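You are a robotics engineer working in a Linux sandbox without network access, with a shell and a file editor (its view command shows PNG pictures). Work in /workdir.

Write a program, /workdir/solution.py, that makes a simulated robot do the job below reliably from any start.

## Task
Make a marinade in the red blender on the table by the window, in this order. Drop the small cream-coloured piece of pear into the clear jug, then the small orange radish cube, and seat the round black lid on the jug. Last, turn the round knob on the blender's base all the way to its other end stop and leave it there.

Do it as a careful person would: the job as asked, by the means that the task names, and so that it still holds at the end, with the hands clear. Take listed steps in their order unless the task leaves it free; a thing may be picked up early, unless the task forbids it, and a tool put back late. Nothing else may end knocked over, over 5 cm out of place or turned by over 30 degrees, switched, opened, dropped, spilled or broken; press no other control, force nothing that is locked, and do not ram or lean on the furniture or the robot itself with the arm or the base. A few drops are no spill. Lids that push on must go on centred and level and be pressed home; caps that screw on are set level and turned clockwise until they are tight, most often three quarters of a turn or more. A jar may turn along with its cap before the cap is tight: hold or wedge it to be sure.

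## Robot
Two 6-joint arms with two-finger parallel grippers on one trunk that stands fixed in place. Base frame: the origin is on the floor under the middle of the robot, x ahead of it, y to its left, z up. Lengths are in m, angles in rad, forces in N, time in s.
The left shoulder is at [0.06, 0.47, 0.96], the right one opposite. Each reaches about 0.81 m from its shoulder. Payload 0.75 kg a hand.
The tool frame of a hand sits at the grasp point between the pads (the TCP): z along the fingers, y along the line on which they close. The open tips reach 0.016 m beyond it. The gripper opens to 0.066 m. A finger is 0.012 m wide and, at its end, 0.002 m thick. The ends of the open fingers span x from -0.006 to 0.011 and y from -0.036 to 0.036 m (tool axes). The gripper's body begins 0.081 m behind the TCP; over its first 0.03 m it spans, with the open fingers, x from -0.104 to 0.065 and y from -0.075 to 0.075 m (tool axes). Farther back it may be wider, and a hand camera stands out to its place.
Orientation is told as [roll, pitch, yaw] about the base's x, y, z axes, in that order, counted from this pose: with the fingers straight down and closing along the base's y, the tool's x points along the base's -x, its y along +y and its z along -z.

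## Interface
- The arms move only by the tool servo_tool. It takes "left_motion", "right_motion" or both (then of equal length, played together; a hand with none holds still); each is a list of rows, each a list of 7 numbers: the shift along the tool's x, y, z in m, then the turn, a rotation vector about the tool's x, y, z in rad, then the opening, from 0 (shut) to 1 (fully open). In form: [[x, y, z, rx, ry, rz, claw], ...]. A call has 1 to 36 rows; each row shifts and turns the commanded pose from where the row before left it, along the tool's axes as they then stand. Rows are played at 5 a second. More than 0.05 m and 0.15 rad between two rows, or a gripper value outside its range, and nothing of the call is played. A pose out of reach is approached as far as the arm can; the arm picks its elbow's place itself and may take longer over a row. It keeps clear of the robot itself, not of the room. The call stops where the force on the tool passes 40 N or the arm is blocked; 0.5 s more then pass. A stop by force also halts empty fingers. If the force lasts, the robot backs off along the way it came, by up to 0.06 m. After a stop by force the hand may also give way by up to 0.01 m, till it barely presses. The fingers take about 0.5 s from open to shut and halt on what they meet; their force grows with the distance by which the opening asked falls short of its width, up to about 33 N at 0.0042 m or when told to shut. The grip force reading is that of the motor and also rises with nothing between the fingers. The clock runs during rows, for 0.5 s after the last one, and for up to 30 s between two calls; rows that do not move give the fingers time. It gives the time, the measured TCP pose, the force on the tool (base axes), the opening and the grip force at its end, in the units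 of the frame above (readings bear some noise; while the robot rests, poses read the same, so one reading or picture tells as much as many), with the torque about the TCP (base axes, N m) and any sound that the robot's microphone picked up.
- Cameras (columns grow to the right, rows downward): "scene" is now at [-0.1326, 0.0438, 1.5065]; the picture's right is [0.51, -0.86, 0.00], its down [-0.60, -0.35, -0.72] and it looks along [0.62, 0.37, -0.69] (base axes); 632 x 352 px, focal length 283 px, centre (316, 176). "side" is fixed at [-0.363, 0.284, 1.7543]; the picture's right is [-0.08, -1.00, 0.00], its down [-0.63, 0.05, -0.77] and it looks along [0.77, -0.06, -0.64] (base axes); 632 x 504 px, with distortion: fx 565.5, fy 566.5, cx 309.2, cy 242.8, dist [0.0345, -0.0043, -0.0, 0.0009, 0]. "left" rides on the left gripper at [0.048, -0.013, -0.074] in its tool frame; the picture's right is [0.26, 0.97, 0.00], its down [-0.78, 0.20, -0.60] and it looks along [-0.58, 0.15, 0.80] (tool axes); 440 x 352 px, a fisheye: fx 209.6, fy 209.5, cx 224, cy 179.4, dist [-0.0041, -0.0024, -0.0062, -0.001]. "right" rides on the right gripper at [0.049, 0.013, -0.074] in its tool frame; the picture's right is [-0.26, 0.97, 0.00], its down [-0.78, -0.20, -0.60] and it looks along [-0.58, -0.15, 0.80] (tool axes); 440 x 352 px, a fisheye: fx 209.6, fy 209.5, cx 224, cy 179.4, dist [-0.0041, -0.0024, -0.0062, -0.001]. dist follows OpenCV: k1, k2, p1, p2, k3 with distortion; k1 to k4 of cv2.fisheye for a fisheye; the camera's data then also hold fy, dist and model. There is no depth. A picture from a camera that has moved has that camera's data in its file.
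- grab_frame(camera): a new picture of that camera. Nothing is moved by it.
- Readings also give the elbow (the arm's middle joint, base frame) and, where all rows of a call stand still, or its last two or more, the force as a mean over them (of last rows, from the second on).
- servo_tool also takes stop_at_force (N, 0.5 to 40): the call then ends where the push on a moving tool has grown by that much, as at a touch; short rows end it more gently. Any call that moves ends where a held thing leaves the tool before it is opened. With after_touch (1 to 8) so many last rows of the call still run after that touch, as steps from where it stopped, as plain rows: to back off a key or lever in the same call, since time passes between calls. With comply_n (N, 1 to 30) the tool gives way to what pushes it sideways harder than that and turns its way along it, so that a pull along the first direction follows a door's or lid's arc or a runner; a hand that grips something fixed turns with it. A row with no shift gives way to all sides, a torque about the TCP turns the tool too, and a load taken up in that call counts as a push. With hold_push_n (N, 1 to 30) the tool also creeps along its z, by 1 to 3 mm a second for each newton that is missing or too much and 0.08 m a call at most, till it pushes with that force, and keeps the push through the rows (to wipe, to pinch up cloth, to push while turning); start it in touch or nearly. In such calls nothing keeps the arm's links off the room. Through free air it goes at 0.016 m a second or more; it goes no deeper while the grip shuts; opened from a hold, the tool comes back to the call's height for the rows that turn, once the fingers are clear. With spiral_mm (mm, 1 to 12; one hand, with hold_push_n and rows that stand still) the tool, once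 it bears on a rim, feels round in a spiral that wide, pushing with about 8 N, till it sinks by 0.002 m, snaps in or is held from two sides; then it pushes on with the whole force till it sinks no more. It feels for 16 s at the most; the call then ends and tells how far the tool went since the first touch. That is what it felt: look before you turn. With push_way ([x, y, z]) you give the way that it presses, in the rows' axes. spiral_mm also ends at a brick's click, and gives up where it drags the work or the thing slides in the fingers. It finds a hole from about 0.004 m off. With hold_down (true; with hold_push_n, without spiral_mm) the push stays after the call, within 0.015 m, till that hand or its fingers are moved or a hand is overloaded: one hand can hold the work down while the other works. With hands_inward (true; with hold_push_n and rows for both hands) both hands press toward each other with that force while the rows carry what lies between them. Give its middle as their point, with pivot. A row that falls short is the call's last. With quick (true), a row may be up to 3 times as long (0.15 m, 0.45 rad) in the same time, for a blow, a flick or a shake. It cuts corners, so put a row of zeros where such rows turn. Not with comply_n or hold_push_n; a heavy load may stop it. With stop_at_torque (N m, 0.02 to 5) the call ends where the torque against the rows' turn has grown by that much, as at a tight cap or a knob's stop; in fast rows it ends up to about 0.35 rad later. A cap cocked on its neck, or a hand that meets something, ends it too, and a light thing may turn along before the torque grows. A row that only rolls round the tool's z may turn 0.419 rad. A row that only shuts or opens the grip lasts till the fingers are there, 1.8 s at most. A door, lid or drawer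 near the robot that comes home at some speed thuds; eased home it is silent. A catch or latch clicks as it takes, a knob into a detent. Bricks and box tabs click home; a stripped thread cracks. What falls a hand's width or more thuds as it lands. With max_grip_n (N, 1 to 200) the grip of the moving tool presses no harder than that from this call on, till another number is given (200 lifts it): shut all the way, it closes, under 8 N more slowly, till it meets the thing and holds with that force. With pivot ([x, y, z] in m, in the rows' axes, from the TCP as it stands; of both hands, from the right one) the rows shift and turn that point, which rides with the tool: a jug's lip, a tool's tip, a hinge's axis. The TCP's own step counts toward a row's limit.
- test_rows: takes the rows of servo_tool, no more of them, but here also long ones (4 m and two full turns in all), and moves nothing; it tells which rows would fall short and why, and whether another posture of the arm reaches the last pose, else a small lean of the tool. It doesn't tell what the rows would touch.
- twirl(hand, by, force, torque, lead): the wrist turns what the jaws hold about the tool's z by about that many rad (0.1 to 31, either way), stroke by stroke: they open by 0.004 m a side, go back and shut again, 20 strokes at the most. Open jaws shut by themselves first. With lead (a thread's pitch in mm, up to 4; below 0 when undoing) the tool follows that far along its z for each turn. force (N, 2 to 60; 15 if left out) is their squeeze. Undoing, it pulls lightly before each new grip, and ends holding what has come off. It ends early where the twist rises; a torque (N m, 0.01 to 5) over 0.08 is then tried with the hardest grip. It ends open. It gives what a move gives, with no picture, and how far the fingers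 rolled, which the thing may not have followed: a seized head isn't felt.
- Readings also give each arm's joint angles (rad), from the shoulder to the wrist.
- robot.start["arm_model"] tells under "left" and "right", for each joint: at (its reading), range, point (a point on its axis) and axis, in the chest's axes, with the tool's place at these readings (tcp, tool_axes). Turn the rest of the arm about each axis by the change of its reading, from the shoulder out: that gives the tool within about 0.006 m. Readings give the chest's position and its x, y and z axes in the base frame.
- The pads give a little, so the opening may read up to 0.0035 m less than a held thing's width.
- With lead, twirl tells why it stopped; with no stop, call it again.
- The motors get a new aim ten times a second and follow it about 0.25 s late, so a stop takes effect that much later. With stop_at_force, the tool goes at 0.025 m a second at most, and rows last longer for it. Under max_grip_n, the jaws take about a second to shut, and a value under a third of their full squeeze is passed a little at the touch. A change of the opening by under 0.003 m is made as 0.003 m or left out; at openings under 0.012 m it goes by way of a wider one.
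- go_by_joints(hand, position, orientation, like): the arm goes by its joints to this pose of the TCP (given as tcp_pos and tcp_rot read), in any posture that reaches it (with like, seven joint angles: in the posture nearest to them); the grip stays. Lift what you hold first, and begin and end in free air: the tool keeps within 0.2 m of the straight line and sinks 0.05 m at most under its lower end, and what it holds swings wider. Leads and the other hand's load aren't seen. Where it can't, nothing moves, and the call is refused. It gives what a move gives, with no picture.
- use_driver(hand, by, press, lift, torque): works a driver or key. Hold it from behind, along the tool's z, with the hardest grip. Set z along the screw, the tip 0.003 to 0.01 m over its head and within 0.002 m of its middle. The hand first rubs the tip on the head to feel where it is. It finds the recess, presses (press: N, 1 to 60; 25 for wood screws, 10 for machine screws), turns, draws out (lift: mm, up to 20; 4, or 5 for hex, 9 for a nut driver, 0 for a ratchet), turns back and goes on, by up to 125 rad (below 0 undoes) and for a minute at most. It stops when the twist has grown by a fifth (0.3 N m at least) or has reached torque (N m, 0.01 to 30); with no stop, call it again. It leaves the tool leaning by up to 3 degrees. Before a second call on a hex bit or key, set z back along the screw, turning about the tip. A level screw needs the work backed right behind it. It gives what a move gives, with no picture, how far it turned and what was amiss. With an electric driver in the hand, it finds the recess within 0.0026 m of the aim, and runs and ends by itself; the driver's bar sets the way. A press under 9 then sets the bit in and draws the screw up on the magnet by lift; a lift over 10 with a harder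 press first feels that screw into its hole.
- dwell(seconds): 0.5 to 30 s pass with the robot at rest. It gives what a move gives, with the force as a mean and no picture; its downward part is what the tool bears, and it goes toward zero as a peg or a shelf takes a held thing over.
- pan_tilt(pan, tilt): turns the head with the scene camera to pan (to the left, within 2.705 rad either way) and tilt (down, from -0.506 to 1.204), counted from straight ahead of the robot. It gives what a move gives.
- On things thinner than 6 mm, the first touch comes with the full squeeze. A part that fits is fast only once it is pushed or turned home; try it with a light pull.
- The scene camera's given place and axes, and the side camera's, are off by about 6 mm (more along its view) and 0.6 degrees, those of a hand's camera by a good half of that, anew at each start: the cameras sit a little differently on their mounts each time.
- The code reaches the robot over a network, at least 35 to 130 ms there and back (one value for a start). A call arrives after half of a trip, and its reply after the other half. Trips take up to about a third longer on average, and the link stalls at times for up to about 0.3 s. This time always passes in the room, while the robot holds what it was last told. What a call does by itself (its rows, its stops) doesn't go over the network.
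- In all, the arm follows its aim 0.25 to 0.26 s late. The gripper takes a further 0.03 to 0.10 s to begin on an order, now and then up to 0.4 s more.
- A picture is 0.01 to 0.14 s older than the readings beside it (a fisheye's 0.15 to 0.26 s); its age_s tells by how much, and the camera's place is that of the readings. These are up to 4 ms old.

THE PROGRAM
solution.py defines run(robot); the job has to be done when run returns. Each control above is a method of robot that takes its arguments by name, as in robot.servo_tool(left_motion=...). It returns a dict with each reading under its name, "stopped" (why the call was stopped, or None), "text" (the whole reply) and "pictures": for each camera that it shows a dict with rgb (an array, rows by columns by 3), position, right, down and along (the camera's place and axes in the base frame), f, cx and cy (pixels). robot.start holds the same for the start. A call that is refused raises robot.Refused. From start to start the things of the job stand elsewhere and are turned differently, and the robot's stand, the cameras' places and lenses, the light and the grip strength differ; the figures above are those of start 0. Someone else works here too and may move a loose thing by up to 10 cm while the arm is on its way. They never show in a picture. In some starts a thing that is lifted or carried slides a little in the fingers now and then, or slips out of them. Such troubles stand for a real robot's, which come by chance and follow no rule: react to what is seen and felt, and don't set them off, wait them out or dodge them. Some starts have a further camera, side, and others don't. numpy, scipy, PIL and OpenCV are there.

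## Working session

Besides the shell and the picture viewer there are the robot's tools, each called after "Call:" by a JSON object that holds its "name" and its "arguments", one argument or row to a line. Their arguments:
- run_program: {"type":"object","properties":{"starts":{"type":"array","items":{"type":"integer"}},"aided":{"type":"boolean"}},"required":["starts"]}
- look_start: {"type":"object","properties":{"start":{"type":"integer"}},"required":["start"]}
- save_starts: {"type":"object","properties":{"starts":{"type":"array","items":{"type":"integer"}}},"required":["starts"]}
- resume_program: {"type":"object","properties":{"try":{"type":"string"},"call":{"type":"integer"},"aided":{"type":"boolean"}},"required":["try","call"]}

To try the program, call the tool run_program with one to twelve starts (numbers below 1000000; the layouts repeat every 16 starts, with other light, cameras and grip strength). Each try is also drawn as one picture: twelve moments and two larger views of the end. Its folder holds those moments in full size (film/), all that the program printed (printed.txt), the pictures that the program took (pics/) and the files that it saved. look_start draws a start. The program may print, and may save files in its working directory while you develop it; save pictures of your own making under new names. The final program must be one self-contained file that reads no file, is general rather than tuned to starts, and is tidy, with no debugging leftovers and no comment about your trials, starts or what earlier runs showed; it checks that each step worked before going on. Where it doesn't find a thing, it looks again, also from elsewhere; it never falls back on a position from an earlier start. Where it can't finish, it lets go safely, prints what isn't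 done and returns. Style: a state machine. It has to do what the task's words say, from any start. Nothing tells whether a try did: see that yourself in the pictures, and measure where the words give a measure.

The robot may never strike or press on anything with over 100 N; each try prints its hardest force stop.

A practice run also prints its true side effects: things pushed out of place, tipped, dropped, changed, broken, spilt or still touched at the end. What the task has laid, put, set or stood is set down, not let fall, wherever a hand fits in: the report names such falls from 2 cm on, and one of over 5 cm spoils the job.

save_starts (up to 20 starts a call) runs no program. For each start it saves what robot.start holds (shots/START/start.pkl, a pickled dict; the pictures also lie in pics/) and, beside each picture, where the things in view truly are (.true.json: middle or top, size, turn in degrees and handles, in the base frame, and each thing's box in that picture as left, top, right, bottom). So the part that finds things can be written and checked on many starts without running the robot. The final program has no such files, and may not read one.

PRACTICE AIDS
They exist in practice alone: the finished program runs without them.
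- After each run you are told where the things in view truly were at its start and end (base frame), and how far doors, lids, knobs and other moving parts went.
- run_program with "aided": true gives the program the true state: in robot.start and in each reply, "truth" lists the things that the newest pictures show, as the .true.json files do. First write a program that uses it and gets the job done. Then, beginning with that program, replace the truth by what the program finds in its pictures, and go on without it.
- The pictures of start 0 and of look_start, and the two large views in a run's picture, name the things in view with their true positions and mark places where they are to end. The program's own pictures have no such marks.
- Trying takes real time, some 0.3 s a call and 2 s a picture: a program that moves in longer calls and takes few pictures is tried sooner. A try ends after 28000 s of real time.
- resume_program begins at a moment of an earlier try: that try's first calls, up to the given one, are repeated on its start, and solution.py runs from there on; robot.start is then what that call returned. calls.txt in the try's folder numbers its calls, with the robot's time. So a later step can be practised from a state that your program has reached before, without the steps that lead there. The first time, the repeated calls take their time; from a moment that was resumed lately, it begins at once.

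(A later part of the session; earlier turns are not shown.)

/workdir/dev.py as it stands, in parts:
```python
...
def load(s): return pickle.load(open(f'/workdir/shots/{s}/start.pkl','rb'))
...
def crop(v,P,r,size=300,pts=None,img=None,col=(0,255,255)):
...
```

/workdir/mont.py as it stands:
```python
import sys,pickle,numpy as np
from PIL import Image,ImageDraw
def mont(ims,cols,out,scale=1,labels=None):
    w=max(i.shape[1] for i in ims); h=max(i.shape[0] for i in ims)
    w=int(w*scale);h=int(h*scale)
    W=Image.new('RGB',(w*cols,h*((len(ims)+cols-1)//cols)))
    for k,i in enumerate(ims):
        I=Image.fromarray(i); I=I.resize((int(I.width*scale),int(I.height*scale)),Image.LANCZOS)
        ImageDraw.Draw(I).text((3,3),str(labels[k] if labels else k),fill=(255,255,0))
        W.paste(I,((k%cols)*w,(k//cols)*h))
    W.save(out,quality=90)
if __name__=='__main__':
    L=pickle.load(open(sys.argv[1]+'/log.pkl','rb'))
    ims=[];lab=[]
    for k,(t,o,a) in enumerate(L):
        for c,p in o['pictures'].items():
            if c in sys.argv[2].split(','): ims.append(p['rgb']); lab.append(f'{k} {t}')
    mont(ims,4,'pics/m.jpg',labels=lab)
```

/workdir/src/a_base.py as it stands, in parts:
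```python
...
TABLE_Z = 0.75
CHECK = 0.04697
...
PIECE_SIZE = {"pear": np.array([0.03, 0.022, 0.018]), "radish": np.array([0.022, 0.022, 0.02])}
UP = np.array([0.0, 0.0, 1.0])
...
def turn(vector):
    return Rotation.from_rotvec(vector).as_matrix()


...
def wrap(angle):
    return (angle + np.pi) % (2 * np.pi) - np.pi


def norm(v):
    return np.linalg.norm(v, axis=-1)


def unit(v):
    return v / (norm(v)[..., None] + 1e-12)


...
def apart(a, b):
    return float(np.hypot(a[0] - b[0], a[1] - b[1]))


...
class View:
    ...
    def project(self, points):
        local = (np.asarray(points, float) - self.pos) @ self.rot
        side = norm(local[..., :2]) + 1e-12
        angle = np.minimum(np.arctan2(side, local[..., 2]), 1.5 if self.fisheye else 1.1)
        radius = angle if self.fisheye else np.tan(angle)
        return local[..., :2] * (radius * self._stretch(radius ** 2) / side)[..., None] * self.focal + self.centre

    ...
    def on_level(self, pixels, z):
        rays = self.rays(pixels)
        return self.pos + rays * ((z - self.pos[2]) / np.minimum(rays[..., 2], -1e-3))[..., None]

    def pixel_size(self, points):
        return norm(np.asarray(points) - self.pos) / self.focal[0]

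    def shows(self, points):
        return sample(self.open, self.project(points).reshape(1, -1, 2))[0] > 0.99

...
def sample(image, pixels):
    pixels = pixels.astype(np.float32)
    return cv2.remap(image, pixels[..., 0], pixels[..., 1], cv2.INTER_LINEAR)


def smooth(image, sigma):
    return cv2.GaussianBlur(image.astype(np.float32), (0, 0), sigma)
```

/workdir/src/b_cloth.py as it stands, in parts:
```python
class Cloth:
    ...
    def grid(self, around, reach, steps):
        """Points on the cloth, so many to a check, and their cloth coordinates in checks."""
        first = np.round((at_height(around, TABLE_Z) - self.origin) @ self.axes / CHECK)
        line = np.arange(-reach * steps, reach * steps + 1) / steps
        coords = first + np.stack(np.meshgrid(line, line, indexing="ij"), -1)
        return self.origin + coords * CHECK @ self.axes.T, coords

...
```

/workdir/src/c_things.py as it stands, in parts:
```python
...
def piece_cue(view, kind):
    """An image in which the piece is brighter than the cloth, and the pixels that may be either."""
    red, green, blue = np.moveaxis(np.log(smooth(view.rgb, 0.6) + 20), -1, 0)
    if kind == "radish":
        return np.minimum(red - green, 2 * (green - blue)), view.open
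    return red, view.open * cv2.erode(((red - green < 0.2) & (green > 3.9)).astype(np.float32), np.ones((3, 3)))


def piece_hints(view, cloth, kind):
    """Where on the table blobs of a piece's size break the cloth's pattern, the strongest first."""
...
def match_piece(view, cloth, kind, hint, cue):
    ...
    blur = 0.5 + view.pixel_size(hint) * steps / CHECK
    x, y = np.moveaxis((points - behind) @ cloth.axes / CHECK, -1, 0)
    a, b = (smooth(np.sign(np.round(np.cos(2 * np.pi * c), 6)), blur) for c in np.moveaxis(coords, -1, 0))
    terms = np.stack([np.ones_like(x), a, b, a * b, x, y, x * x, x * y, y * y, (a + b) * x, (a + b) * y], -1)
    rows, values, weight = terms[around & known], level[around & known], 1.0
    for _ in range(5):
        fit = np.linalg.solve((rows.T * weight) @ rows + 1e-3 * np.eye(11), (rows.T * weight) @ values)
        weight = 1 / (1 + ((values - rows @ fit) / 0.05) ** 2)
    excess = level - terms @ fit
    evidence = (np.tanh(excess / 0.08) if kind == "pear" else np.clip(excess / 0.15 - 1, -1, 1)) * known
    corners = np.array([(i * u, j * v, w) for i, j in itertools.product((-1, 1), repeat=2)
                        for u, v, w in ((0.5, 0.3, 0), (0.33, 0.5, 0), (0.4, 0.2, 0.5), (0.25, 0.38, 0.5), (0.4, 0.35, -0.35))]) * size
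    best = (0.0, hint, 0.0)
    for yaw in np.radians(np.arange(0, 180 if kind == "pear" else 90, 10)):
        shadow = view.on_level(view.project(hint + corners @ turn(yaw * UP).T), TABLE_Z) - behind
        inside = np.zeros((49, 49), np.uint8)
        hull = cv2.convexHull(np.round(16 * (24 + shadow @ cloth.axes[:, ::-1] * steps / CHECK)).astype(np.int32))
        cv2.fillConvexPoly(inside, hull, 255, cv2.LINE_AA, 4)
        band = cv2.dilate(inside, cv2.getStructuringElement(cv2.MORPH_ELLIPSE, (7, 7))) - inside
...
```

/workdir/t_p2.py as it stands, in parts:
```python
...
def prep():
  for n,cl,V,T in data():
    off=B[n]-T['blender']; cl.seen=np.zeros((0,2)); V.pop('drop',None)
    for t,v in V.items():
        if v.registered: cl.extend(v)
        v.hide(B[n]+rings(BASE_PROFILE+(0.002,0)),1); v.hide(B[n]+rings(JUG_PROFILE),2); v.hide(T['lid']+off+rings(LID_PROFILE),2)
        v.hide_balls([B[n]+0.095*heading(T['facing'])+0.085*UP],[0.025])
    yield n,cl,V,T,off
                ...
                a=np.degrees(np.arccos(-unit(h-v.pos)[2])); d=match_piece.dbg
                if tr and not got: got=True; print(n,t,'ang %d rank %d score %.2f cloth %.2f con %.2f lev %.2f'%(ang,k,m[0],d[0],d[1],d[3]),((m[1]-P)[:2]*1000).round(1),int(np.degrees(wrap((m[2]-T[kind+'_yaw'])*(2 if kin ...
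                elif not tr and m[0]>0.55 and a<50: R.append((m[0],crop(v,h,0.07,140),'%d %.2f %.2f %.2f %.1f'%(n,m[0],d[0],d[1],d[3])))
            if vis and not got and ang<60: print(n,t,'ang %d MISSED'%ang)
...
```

View /workdir/pics/m.jpg

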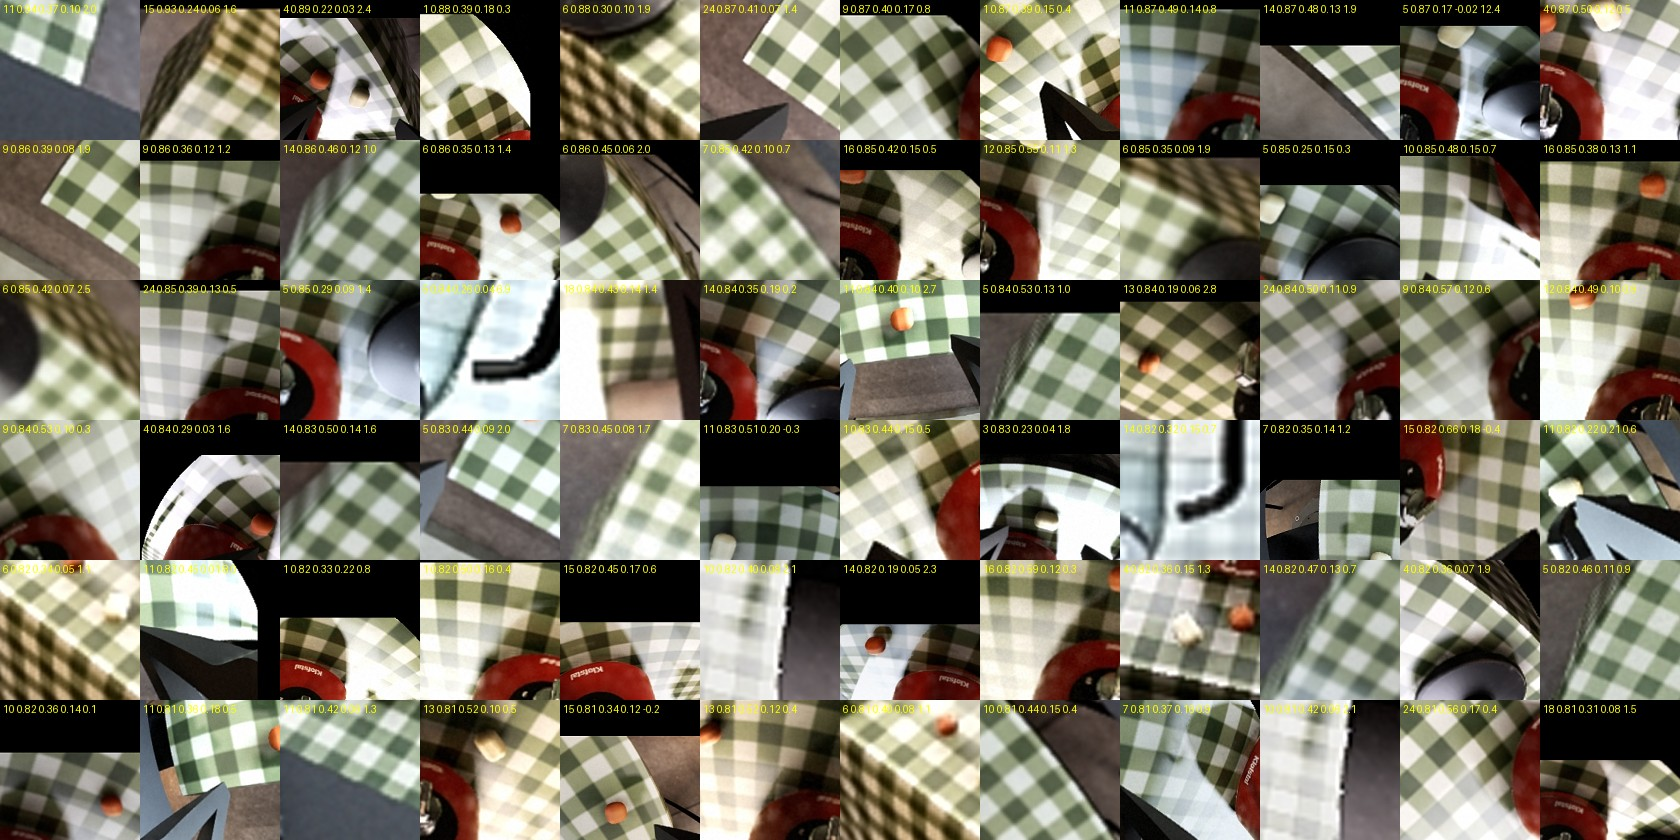

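```bash
cd /workdir && python3 - <<'E'
s=open('src/c_things.py').read()
a=s.index('    excess = level - terms @ fit'); b=s.index('    corners = ')
s=s[:a]+'''    slope = np.array(np.gradient(smooth(level - terms @ fit, 0.8)))
    slope *= (sample(view.open, pixels) > 0.99) / np.hypot(np.hypot(*slope), G0)
    evidence = -np.gradient(slope[0], axis=0) - np.gradient(slope[1], axis=1)
'''+s[b:]
a=s.index('        band = '); b=s.index('        peak = ')
s=s[:a]+'''        fits = cv2.filter2D(evidence, -1, inside / (255 * cv2.arcLength(hull, True) / 16)) * (away < 0.015)
'''+s[b:]
s+='\nG0=0.02\n'
open('src/c_things.py','w').write(s)
s=open('t_p2.py').read().replace("m[0]>0.55","m[0]>0.35").replace("if tr and not got: got=True; print(","if tr and not got: got=True; ang<40 and t!='scene' and print(").replace("ang<60:","ang<40 and t!='scene':").replace("a<50","a<40 and t!='scene'")
open('t_p2.py','w').write(s)
E
time python3 t_p2.py pear
```

```text
1 pear piece high ang 9 rank 0 score 0.96 cloth 0.63 con 0.22 lev 0.98 [-2.  -0.9] -1
1 pear piece near ang 18 rank 0 score 0.96 cloth 0.58 con 0.21 lev 1.08 [-2.4 -2.1] -1
1 observer ang 36 rank 0 score 0.92 cloth 0.70 con 0.22 lev 0.95 [-2.3  1.9] -11
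1 dial 0.10 ang 30 rank 4 score 0.43 cloth 0.73 con 0.26 lev 0.95 [-3.   0.6] -1
12 pear piece high ang 17 rank 0 score 0.71 cloth 0.43 con 0.17 lev 1.46 [1.  3.2] -7
12 pear piece near ang 7 rank 0 score 0.94 cloth 0.33 con 0.19 lev 1.39 [-0.8  2.2] -7
12 radish cube high ang 22 rank 0 score 0.98 cloth 0.31 con 0.19 lev 1.53 [0.3 2.2] -7
12 radish cube near ang 32 rank 3 score 0.34 cloth 0.51 con 0.22 lev 0.27 [0.5 2.4] 2
12 dial 0.10 ang 22 rank 0 score 1.01 cloth 0.33 con 0.22 lev 1.44 [0.1 2.7] -7
15 pear piece high ang 11 rank 4 score 0.93 cloth 0.66 con 0.16 lev 1.02 [-1.5 -0.3] 4
15 pear piece near ang 19 rank 6 score 0.91 cloth 0.59 con 0.18 lev 1.18 [-1.   1.2] 4
15 radish cube high ang 27 rank 0 score 0.90 cloth 0.73 con 0.15 lev 0.99 [0.  0.9] -6
6 pear piece high ang 19 rank 0 score 0.84 cloth 0.66 con 0.20 lev 1.08 [-0.1  2.1] -4
6 pear piece near ang 2 rank 0 score 0.98 cloth 0.50 con 0.22 lev 1.35 [-1.   2.8] -4
6 observer ang 24 rank 0 score 1.02 cloth 0.60 con 0.20 lev 1.18 [ 1.4 -1. ] -4
6 dial 0.10 ang 21 rank 0 score 0.93 cloth 0.47 con 0.18 lev 1.48 [0.6 1.6] -4
10 pear piece high ang 11 rank 0 score 1.02 cloth 0.72 con 0.21 lev 1.09 [-0.1 -2.1] -3
10 pear piece near ang 20 rank 0 score 0.99 cloth 0.66 con 0.24 lev 1.14 [-0.3 -1.5] -3
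10 observer ang 18 rank 0 score 1.02 cloth 0.70 con 0.22 lev 1.07 [ 0.3 -1.9] -3
11 pear piece high ang 10 rank 0 score 1.03 cloth 0.64 con 0.24 lev 1.23 [-1.8  1. ] 5
11 pear piece near ang 13 rank 0 score 0.98 cloth 0.59 con 0.26 lev 1.49 [-1.7  0.3] -4
11 radish cube high ang 29 rank 0 score 0.90 cloth 0.47 con 0.28 lev 1.46 [-1.3 -2.6] 5
11 observer ang 31 rank 0 score 0.99 cloth 0.41 con 0.26 lev 0.95 [-2.3  2. ] 5
13 observer ang 37 rank 0 score 0.75 cloth 0.49 con 0.21 lev 0.87 [-0.1  1.7] 72
13 dial 0.10 ang 34 rank 4 score 0.90 cloth 0.43 con 0.12 lev 1.44 [ 0.3 -0.5] -8
14 pear piece high ang 10 rank 0 score 1.01 cloth 0.32 con 0.19 lev 2.13 [-0.7  1.5] -9
14 pear piece near ang 20 rank 1 score 0.98 cloth 0.32 con 0.15 lev 2.01 [0.2 1.4] 1
14 observer ang 24 rank 0 score 1.03 cloth 0.43 con 0.23 lev 1.63 [-0.1  2.3] -9
16 pear piece high ang 10 rank 0 score 0.94 cloth 0.59 con 0.24 lev 1.31 [1.2 0.7] -4
16 pear piece near ang 19 rank 0 score 0.89 cloth 0.52 con 0.21 lev 1.36 [0.6 1. ] -13
16 radish cube near ang 25 rank 0 score 0.55 cloth 0.37 con 0.25 lev 1.65 [ 0.8 -0. ] -4
16 observer ang 27 rank 0 score 1.01 cloth 0.67 con 0.24 lev 1.18 [0.2 2.1] -4
18 pear piece high ang 10 rank 0 score 0.81 cloth 0.63 con 0.23 lev 1.19 [1.8 0.8] 4
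18 pear piece near ang 18 MISSED
18 observer ang 36 rank 0 score 0.86 cloth 0.67 con 0.20 lev 0.89 [3.5 3.4] -76
18 dial 0.10 ang 20 rank 3 score 0.27 cloth 0.76 con 0.24 lev 0.68 [-0.2  3.8] -6
24 pear piece high ang 11 rank 0 score 0.98 cloth 0.46 con 0.22 lev 1.28 [-1.7 -2. ] 1
24 pear piece near ang 6 rank 0 score 0.90 cloth 0.44 con 0.16 lev 1.55 [-0.9 -0.8] -8
24 observer ang 38 rank 0 score 0.58 cloth 0.71 con 0.20 lev 1.14 [-0.2 -1.1] 1
3 observer ang 25 rank 0 score 1.00 cloth 0.50 con 0.25 lev 1.16 [-0.4 -0.3] -4
3 dial 0.10 ang 32 rank 0 score 0.88 cloth 0.46 con 0.05 lev 3.07 [8.5 2.2] 86
4 observer ang 36 rank 3 score 0.85 cloth 0.43 con 0.18 lev 1.17 [0.7 1.2] 0
4 dial 0.10 ang 27 rank 1 score 0.86 cloth 0.34 con 0.21 lev 1.50 [ 8.1 -3.8] -70
5 pear piece high ang 14 rank 0 score 1.01 cloth 0.58 con 0.25 lev 1.43 [1.2 0. ] -3
5 radish cube high ang 21 rank 0 score 1.01 cloth 0.64 con 0.24 lev 1.45 [ 0.8 -0.7] -3
5 observer ang 31 rank 0 score 0.98 cloth 0.66 con 0.25 lev 1.28 [0.8 0.1] -22
5 dial 0.10 ang 22 rank 0 score 1.02 cloth 0.46 con 0.27 lev 1.39 [ 0.3 -0. ] -3
5 dial 0.05 ang 35 rank 0 score 0.62 cloth 0.21 con 0.14 lev 1.70 [8.  6.8] -52
7 pear piece high ang 11 rank 0 score 1.00 cloth 0.69 con 0.22 lev 1.14 [-1.8 -0.6] -1
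7 pear piece near ang 20 rank 0 score 0.93 cloth 0.52 con 0.22 lev 1.33 [-2.4 -0.1] -1
7 radish cube near ang 36 rank 0 score 0.31 cloth 0.70 con 0.24 lev 0.99 [-1.8  1.7] -1
7 observer ang 26 rank 0 score 1.01 cloth 0.58 con 0.15 lev 1.07 [-1.4 -0.5] -1
9 pear piece high ang 11 rank 0 score 0.99 cloth 0.71 con 0.21 lev 1.34 [-1.3  0. ] 2
9 pear piece near ang 20 rank 0 score 0.96 cloth 0.63 con 0.24 lev 1.23 [-1.6 -0.3] -7
385
real	0m52.997s
user	0m52.932s
sys	0m0.208s
```

View /workdir/pics/m.jpg

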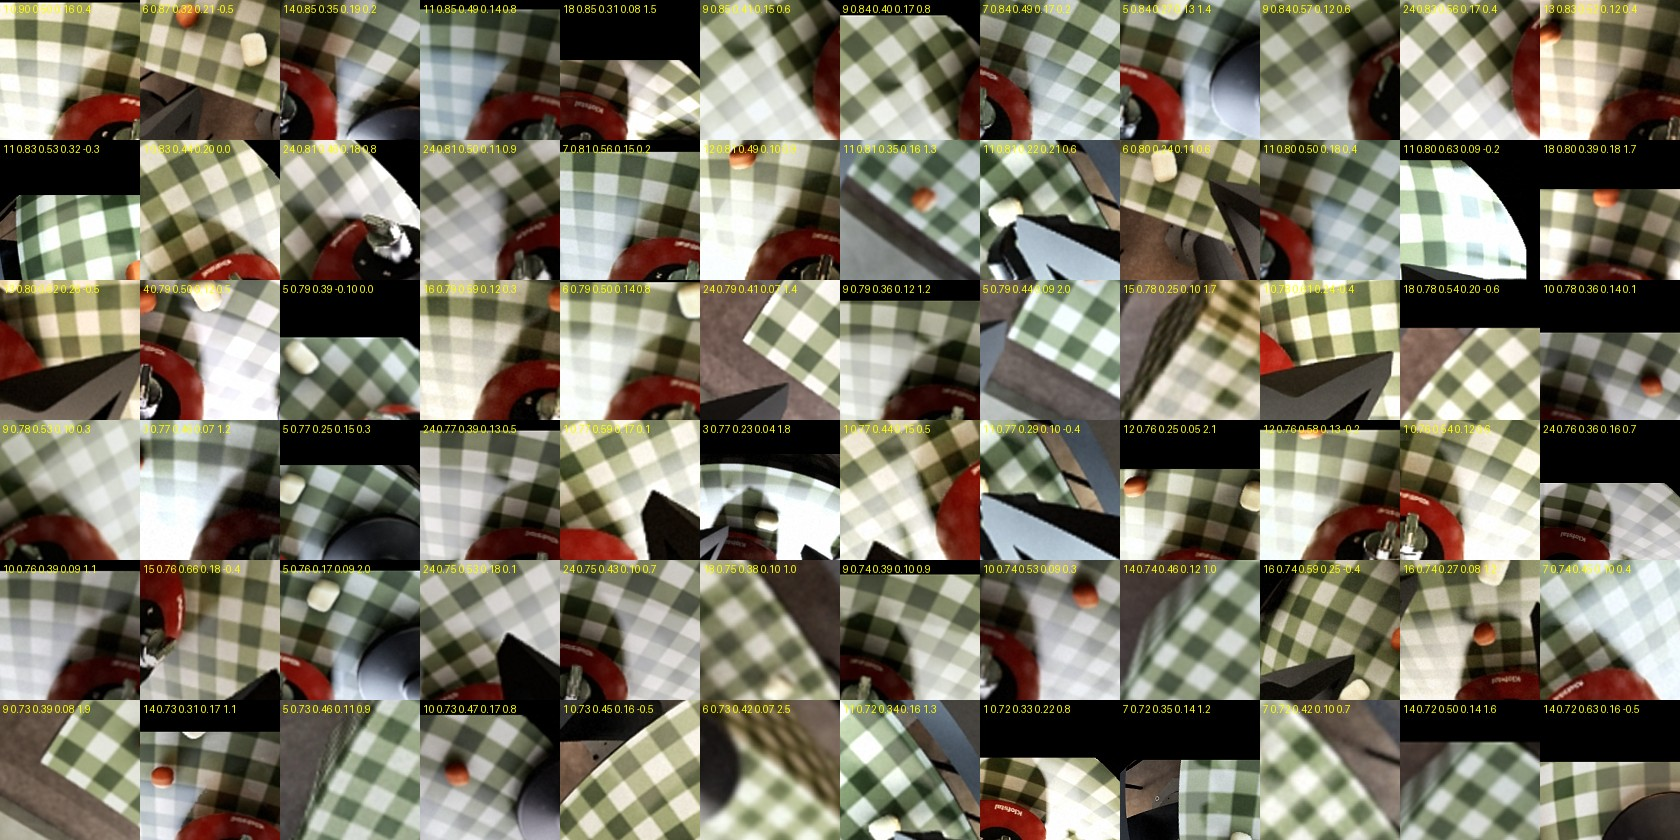

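```bash
cd /workdir && python3 - <<'E'
s=open('src/c_things.py').read()
a=s.index('    slope = np.array(np.gradient'); b=s.index('    slope *= ')
s=s[:a]+'''    slope, unexplained = (np.array(np.gradient(smooth(image, 0.8))) for image in (level, level - terms @ fit))
    slope *= np.clip((slope * unexplained).sum(0) / ((slope ** 2).sum(0) + 1e-9), 0, 1)
'''+s[b:]
open('src/c_things.py','w').write(s)
E
time python3 t_p2.py pear | cut -c1-100
```

```text
1 pear piece high ang 9 rank 0 score 0.94 cloth 0.63 con 0.22 lev 0.98 [-2.1 -2.3] -1
1 pear piece near ang 18 rank 0 score 0.93 cloth 0.58 con 0.21 lev 1.08 [-2.4 -2.1] -1
1 observer ang 36 rank 0 score 0.75 cloth 0.70 con 0.22 lev 0.95 [-2.3  1.9] -11
1 dial 0.10 ang 30 rank 4 score 0.39 cloth 0.73 con 0.26 lev 0.95 [-4.4  0.7] 9
12 pear piece high ang 17 rank 0 score 0.61 cloth 0.43 con 0.17 lev 1.46 [-0.3  1.7] 2
12 pear piece near ang 7 rank 0 score 0.82 cloth 0.33 con 0.19 lev 1.39 [-0.8  2.2] -7
12 radish cube high ang 22 rank 0 score 0.91 cloth 0.31 con 0.19 lev 1.53 [0.3 2.2] -7
12 radish cube near ang 32 rank 3 score 0.35 cloth 0.51 con 0.22 lev 0.27 [0.5 2.4] 2
12 dial 0.10 ang 22 rank 0 score 0.89 cloth 0.33 con 0.22 lev 1.44 [0.1 2.7] -7
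15 pear piece high ang 11 rank 4 score 0.88 cloth 0.66 con 0.16 lev 1.02 [-1.4  1.1] 4
15 pear piece near ang 19 rank 6 score 0.85 cloth 0.59 con 0.18 lev 1.18 [-1.   1.2] -6
15 radish cube high ang 27 rank 0 score 0.85 cloth 0.73 con 0.15 lev 0.99 [-1.4  1. ] -6
6 pear piece high ang 19 rank 0 score 0.79 cloth 0.66 con 0.20 lev 1.08 [-0.1  2.1] -4
6 pear piece near ang 2 rank 0 score 0.90 cloth 0.50 con 0.22 lev 1.35 [-1.   2.8] -4
6 observer ang 24 rank 0 score 0.96 cloth 0.60 con 0.20 lev 1.18 [1.5 1. ] -4
6 dial 0.10 ang 21 rank 0 score 0.87 cloth 0.47 con 0.18 lev 1.48 [0.6 1.6] -4
10 pear piece high ang 11 rank 0 score 0.87 cloth 0.72 con 0.21 lev 1.09 [-0.1 -2.1] -3
10 pear piece near ang 20 rank 0 score 0.83 cloth 0.66 con 0.24 lev 1.14 [-0.3 -1.5] -3
10 observer ang 18 rank 0 score 0.88 cloth 0.70 con 0.22 lev 1.07 [ 0.3 -0.5] -3
11 pear piece high ang 10 rank 0 score 0.94 cloth 0.64 con 0.24 lev 1.23 [-1.8  1. ] -4
11 pear piece near ang 13 rank 0 score 0.86 cloth 0.59 con 0.26 lev 1.49 [-1.6  1.7] -4
11 radish cube high ang 29 rank 0 score 0.84 cloth 0.47 con 0.28 lev 1.46 [-2.6 -1.1] -4
11 observer ang 31 rank 0 score 0.93 cloth 0.41 con 0.26 lev 0.95 [-2.3  2. ] -4
13 observer ang 37 rank 0 score 0.55 cloth 0.49 con 0.21 lev 0.87 [4.2 0.3] -18
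13 dial 0.10 ang 34 rank 4 score 0.90 cloth 0.43 con 0.12 lev 1.44 [ 0.3 -0.5] -8
14 pear piece high ang 10 rank 0 score 0.94 cloth 0.32 con 0.19 lev 2.13 [-0.7  1.5] -9
14 pear piece near ang 20 rank 1 score 0.89 cloth 0.32 con 0.15 lev 2.01 [0.2 1.4] 1
14 observer ang 24 rank 0 score 0.98 cloth 0.43 con 0.23 lev 1.63 [1.3 2.3] -9
16 pear piece high ang 10 rank 0 score 0.84 cloth 0.59 con 0.24 lev 1.31 [-0.1 -0.9] -24
16 pear piece near ang 19 rank 0 score 0.75 cloth 0.52 con 0.21 lev 1.36 [0.6 1. ] -13
16 radish cube near ang 25 rank 0 score 0.51 cloth 0.37 con 0.25 lev 1.65 [ 0.8 -0. ] -4
16 observer ang 27 rank 0 score 0.84 cloth 0.67 con 0.24 lev 1.18 [0.4 0.7] -13
18 pear piece high ang 10 rank 0 score 0.80 cloth 0.63 con 0.23 lev 1.19 [0.4 0.9] -6
18 pear piece near ang 18 MISSED
18 observer ang 36 rank 0 score 0.79 cloth 0.67 con 0.20 lev 0.89 [3.5 3.4] -6
18 dial 0.10 ang 20 rank 3 score 0.25 cloth 0.76 con 0.24 lev 0.68 [-0.2  2.3] 4
24 pear piece high ang 11 rank 0 score 0.86 cloth 0.46 con 0.22 lev 1.28 [-0.3 -1.8] 1
24 pear piece near ang 6 rank 0 score 0.78 cloth 0.44 con 0.16 lev 1.55 [-0.9 -0.8] -8
24 observer ang 38 rank 0 score 0.48 cloth 0.71 con 0.20 lev 1.14 [-1.6 -1.3] -8
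3 observer ang 25 rank 0 score 0.98 cloth 0.50 con 0.25 lev 1.16 [ 1.  -0.4] -4
3 dial 0.10 ang 32 rank 0 score 0.83 cloth 0.46 con 0.05 lev 3.07 [8.5 0.8] 76
4 pear piece high ang 18 rank 0 score 0.40 cloth 0.45 con 0.29 lev 0.79 [ 0.2 -0.7] 0
4 observer ang 36 rank 3 score 0.84 cloth 0.43 con 0.18 lev 1.17 [0.7 1.2] 0
4 dial 0.10 ang 27 rank 1 score 0.74 cloth 0.34 con 0.21 lev 1.50 [-0.1 -1.5] 0
5 pear piece high ang 14 rank 0 score 0.91 cloth 0.58 con 0.25 lev 1.43 [1.2 0. ] -3
5 radish cube high ang 21 rank 0 score 0.92 cloth 0.64 con 0.24 lev 1.45 [0.7 0.7] -3
5 observer ang 31 rank 0 score 0.85 cloth 0.66 con 0.25 lev 1.28 [-0.6 -0. ] -22
5 dial 0.10 ang 22 rank 0 score 0.90 cloth 0.46 con 0.27 lev 1.39 [ 0.3 -0. ] -3
7 pear piece high ang 11 rank 0 score 0.88 cloth 0.69 con 0.22 lev 1.14 [-1.8 -0.6] -11
7 pear piece near ang 20 rank 0 score 0.80 cloth 0.52 con 0.22 lev 1.33 [-1.  -0.1] -11
7 radish cube near ang 36 rank 0 score 0.30 cloth 0.70 con 0.24 lev 0.99 [-3.2  1.7] -11
7 observer ang 26 rank 0 score 0.92 cloth 0.58 con 0.15 lev 1.07 [-2.8 -0.5] -1
9 pear piece high ang 11 rank 0 score 0.95 cloth 0.71 con 0.21 lev 1.34 [-1.3  0. ] -7
9 pear piece near ang 20 rank 0 score 0.84 cloth 0.63 con 0.24 lev 1.23 [-0.2 -0.2] -7
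317
real	0m52.782s
user	0m52.717s
sys	0m0.222s
```

View /workdir/pics/m.jpg

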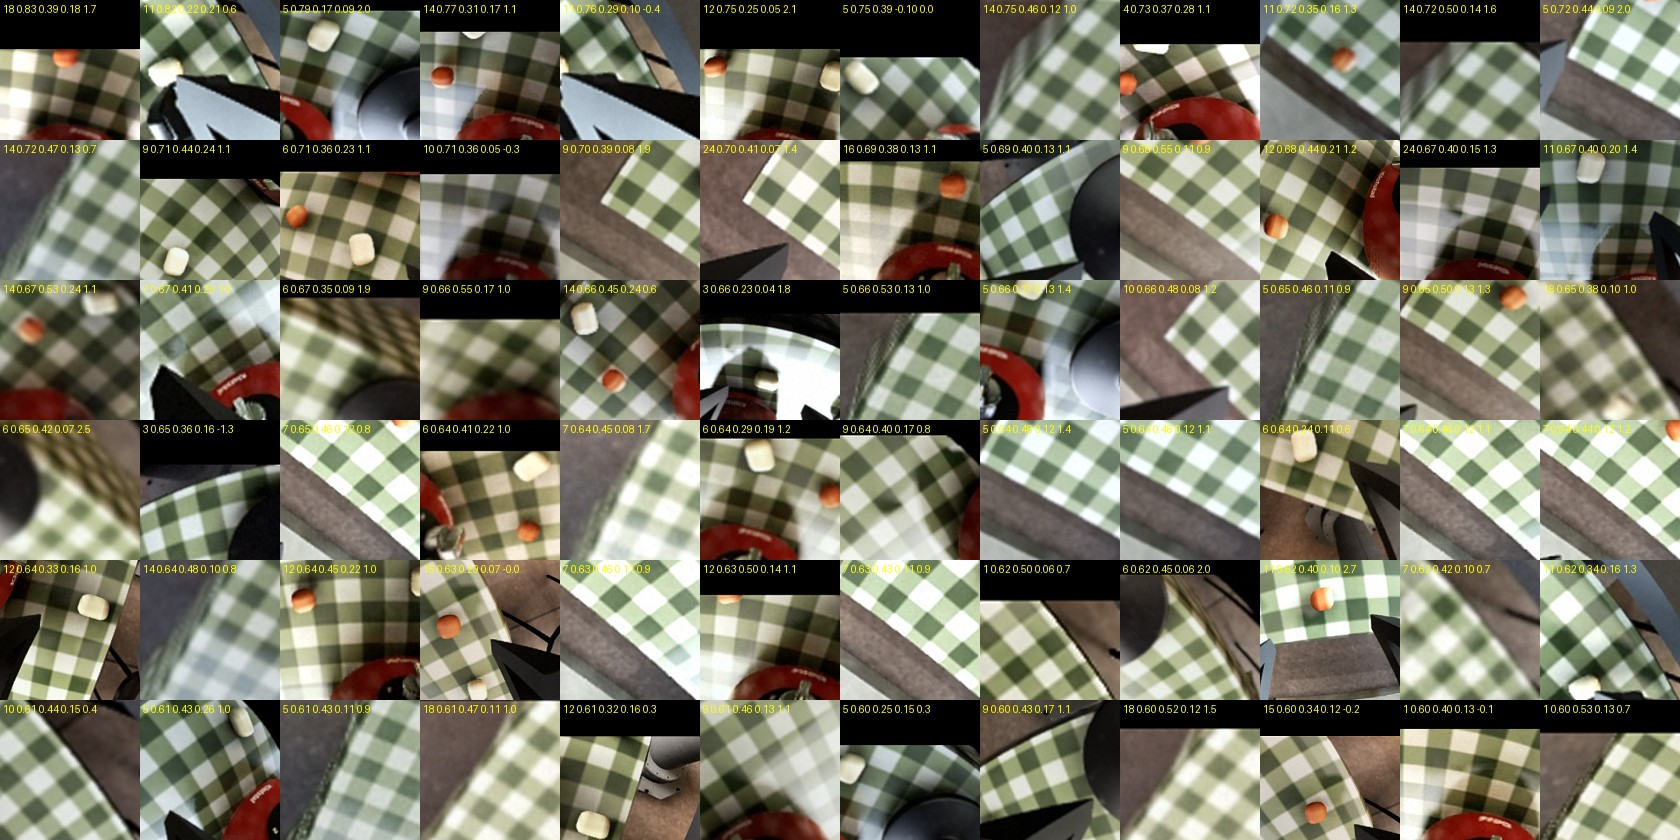

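```bash
cd /workdir && cat > t_p4.py <<'E'
from t_p2 import *
def feats(view,cloth,hint,cue,lg):
    steps, size = 32, PIECE_SIZE['pear']
    behind = view.on_level(view.project(hint), TABLE_Z)
    points, coords = cloth.grid(behind, 2, steps); pixels = view.project(points)
    level, known = sample(cue[0], pixels), sample(cue[1], pixels) > 0.99; op=sample(view.open,pixels)>0.99
    away = norm(points - behind)
    blur = 0.5 + view.pixel_size(hint) * steps / CHECK
    a, b = (smooth(np.sign(np.round(np.cos(2 * np.pi * c), 6)), blur) for c in np.moveaxis(coords, -1, 0))
    slope=np.array(np.gradient(smooth(level,0.8))); pat=np.array(np.gradient(smooth(a+b,0.8)))
    pm=np.hypot(*pat); sel=(pm>0.7*pm.max()/1.4)&known&(away>0.022)
    if sel.sum()<100: return None
    con=np.percentile(((slope*pat).sum(0)/(pm**2+1e-9))[sel],75)
    ev={}
    for nm,k,g0 in (('raw',0,0.02),('raw5',0,0.05),('u1',1,0.02),('u15',1,0.05),('u13',1.3,0.02),('u135',1.3,0.05)):
        s=slope*np.clip((slope*(slope-k*con*pat)).sum(0)/((slope**2).sum(0)+1e-9),0,1); s*=op/np.hypot(np.hypot(*s),g0)
        ev[nm]=-np.gradient(s[0],axis=0)-np.gradient(s[1],axis=1)
    corners = np.array([(i * u, j * v, w) for i, j in itertools.product((-1, 1), repeat=2)
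                        for u, v, w in ((0.5, 0.3, 0), (0.33, 0.5, 0), (0.4, 0.2, 0.5), (0.25, 0.38, 0.5), (0.4, 0.35, -0.35))]) * size
    best=(-1,)
    for yaw in np.radians(np.arange(0,180,10)):
        shadow = view.on_level(view.project(hint + corners @ turn(yaw * UP).T), TABLE_Z) - behind
        inside = np.zeros((49, 49), np.uint8)
        hull = cv2.convexHull(np.round(16 * (24 + shadow @ cloth.axes[:, ::-1] * steps / CHECK)).astype(np.int32))
        cv2.fillConvexPoly(inside, hull, 255, cv2.LINE_AA, 4); K=inside / (255 * cv2.arcLength(hull, True) / 16)
        fits = cv2.filter2D(ev['raw']+ev['u1'], -1, K) * (away < 0.015)
        peak = np.unravel_index(np.argmax(fits), fits.shape)
        if fits[peak] > best[0]: best=(fits[peak],peak,yaw,K,inside)
    _,peak,yaw,K,inside=best
    F={k:cv2.filter2D(e,-1,K)[peak] for k,e in ev.items()}
    M=np.zeros(level.shape,np.uint8); M[peak[0]-24:peak[0]+25,peak[1]-24:peak[1]+25]=inside>128
    core=cv2.erode(M,np.ones((5,5)))>0; dil=cv2.dilate(M,np.ones((5,5)))>0; M=M>0
    white=(a>0.8)&(b>0.8)&known&~dil&(away<0.06)
    if white.sum()<20 or op[M].mean()<0.95: return None
    r,g,bl=(sample(x,pixels) for x in lg)
    F['bri']=np.median(r[core])-np.median(r[white]); F['bri90']=np.median(r[core])-np.percentile(r[white],85)
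    F['rg']=np.mean((r-g)[M])-np.median((r-g)[white]); F['gb']=np.median((g-bl)[core])-np.median((g-bl)[white])
    w=(r-g)+0.15*(g-bl); ring=dil&~M
    F['w']=np.mean(w[M])-np.median(w[known&~dil&(away<0.04)]); F['w90']=np.percentile(w[M],85)-np.percentile(w[known&~dil&(away<0.04)],75)
    F['cover']=np.mean(2-(a+b)[core]); F['con']=con; F['known']=known[ring].mean()
    F['absent']=((slope*pat).sum(0)[core].sum()+0.5*con*1)/((con*(pm[core]**2).sum())+con*1)
    return F,view.on_level(pixels[peak], TABLE_Z + size[2] / 2),yaw
R=[]
for n,cl,V,T,off in prep():
    for t,v in V.items():
        P=T['pear']+off; H=list(piece_hints(v,cl,'pear')[:12]); cue=piece_cue(v,'pear'); lg=np.moveaxis(np.log(smooth(v.rgb,0.6)+20),-1,0)
        H=[h for h in H if apart(h,P)>0.03]+[P+0.003*UP]
        for h in H:
            ang=np.degrees(np.arccos(-unit(h-v.pos)[2]))
            if ang>42 or not v.shows(h)[0]: continue
            f=feats(v,cl,h,cue,lg)
            if f: R.append((n,t,apart(h,P)<0.01,ang,f[0],crop(v,h,0.07,140),(f[1]-P)[:2],wrap(2*(f[2]-T['pear_yaw']))/2))
pickle.dump(R,open('/tmp/F.pkl','wb'))
E
python3 t_p4.py; cat > t_p5.py <<'E'
from dev import *
R=[r for r in pickle.load(open('/tmp/F.pkl','rb')) if r[1]!='scene']
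K=list(R[0][4]); X=np.array([[r[4][k] for k in K] for r in R]); y=np.array([r[2] for r in R]); print(y.sum(),(~y).sum())
for i,k in enumerate(K): print(k.ljust(7),np.percentile(X[y,i],[0,5,25,50,95]).round(2),np.percentile(X[~y,i],[5,50,90,99,100]).round(2),'auc %.3f'%(X[y,i][:,None]>X[~y,i]).mean())
from scipy.optimize import minimize
def lr(idx):
    A=np.c_[X[:,idx],np.ones(len(X))]; sd=np.append(X[:,idx].std(0),100)
    f=lambda w:np.logaddexp(0,-(2*y-1)*(A@w)).sum()+0.03*((w*sd)**2)[:-1].sum()
    o=minimize(f,np.zeros(A.shape[1])); return o.fun,o.x,A@o.x
for m in (2,3,4):
    res=sorted([(lr(list(c))[:2],c) for c in itertools.combinations(range(len(K)),m) if m<4 or K.index('u15') in c],key=lambda r:r[0][0])[:4]
    for (f,w),c in res: s=lr(list(c))[2]; print(round(f,1),[K[i] for i in c],w.round(1),np.sort(s[y])[:4].round(1),np.sort(s[~y])[-4:].round(1))
E
python3 t_p5.py
```

```text
49 403
raw     [0.6  0.75 0.83 0.86 0.97] [0.31 0.61 0.85 0.93 0.97] auc 0.902
raw5    [0.51 0.66 0.74 0.8  0.91] [0.24 0.5  0.72 0.83 0.84] auc 0.944
u1      [0.37 0.64 0.78 0.85 0.97] [0.15 0.38 0.53 0.71 0.88] auc 0.983
u15     [0.28 0.48 0.7  0.78 0.91] [0.08 0.31 0.42 0.62 0.76] auc 0.982
u13     [0.33 0.52 0.77 0.84 0.97] [0.07 0.34 0.48 0.68 0.87] auc 0.982
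u135    [0.26 0.44 0.68 0.77 0.9 ] [0.04 0.27 0.39 0.58 0.76] auc 0.977
bri     [-0.07  0.02  0.09  0.15  0.42] [-0.36 -0.07  0.09  0.39  0.59] auc 0.913
bri90   [-0.07 -0.01  0.02  0.07  0.17] [-0.45 -0.15 -0.02  0.02  0.13] auc 0.980
rg      [-0.03 -0.    0.01  0.01  0.04] [-0.05 -0.01  0.02  0.16  0.27] auc 0.860
gb      [-0.02 -0.01  0.01  0.04  0.07] [-0.04  0.02  0.17  0.23  0.36] auc 0.518
w       [-0.03  0.    0.02  0.03  0.09] [-0.03  0.    0.03  0.2   0.36] auc 0.853
w90     [0.   0.02 0.04 0.06 0.12] [-0.11 -0.    0.03  0.36  0.73] auc 0.934
cover   [0.45 1.08 2.   2.5  3.69] [0.4  1.16 2.26 3.17 3.46] auc 0.845
con     [0.21 0.22 0.25 0.28 0.33] [0.07 0.25 0.31 0.34 0.35] auc 0.657
known   [0.55 0.7  0.92 1.   1.  ] [0.7 1.  1.  1.  1. ] auc 0.385
absent  [-0.52 -0.47 -0.16  0.02  0.43] [0.15 0.59 0.89 1.47 2.56] auc 0.054
18.5 ['u1', 'bri90'] [14.8 26.3 -9.5] [-3.8 -1.8 -0.1 -0. ] [-1.  -0.2  2.   2.7]
19.3 ['u15', 'bri90'] [14.6 27.3 -7.9] [-3.6 -1.6 -0.9 -0. ] [-0.9 -0.1  1.7  3.4]
19.7 ['u13', 'bri90'] [13.1 28.4 -7.8] [-3.3 -1.3 -1.1 -0.4] [-0.7 -0.   2.   3.2]
20.8 ['u135', 'bri90'] [13.5 28.3 -6.9] [-3.2 -2.  -1.2 -0.3] [-0.8 -0.   1.8  3.4]
11.6 ['u1', 'bri90', 'absent'] [17.  33.  -7.4 -7.4] [-1.5 -1.5 -1.4  0.1] [-1.3 -0.9 -0.1  0.7]
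13.8 ['u15', 'bri90', 'absent'] [15.7 29.5 -6.2 -5.8] [-2.9 -1.8 -1.5  0.1] [-0.8 -0.6 -0.3  0.9]
14.2 ['u13', 'bri90', 'absent'] [14.3 31.7 -6.  -5.9] [-3.1 -1.6 -1.2 -0.5] [-1.3 -0.8 -0.1  0.9]
14.6 ['raw5', 'bri90', 'absent'] [ 18.6  28.5 -10.6  -9.1] [-3.6 -2.  -0.9 -0.4] [-1.3 -1.  -0.4  0.1]
10.2 ['raw', 'u15', 'bri90', 'absent'] [ 13.6  11.3  30.   -8.7 -12.6] [-2.9 -0.5 -0.1  0.6] [-1.3 -1.3  0.1  0.2]
10.4 ['raw5', 'u15', 'bri90', 'absent'] [ 14.8   9.1  28.9  -9.1 -10.7] [-2.8 -0.6 -0.  -0. ] [-1.4 -0.4 -0.3  0.4]
11.3 ['u1', 'u15', 'bri90', 'absent'] [24.3 -7.9 33.6 -7.6 -7.7] [-1.4 -1.4 -0.7 -0.2] [-1.5 -1.1 -0.2  0.5]
12.2 ['u15', 'bri90', 'w', 'absent'] [15.7 31.8 16.1 -6.7 -5.9] [-2.7 -1.6 -0.9  0.6] [-1.2 -1.2 -1.1  1. ]
```

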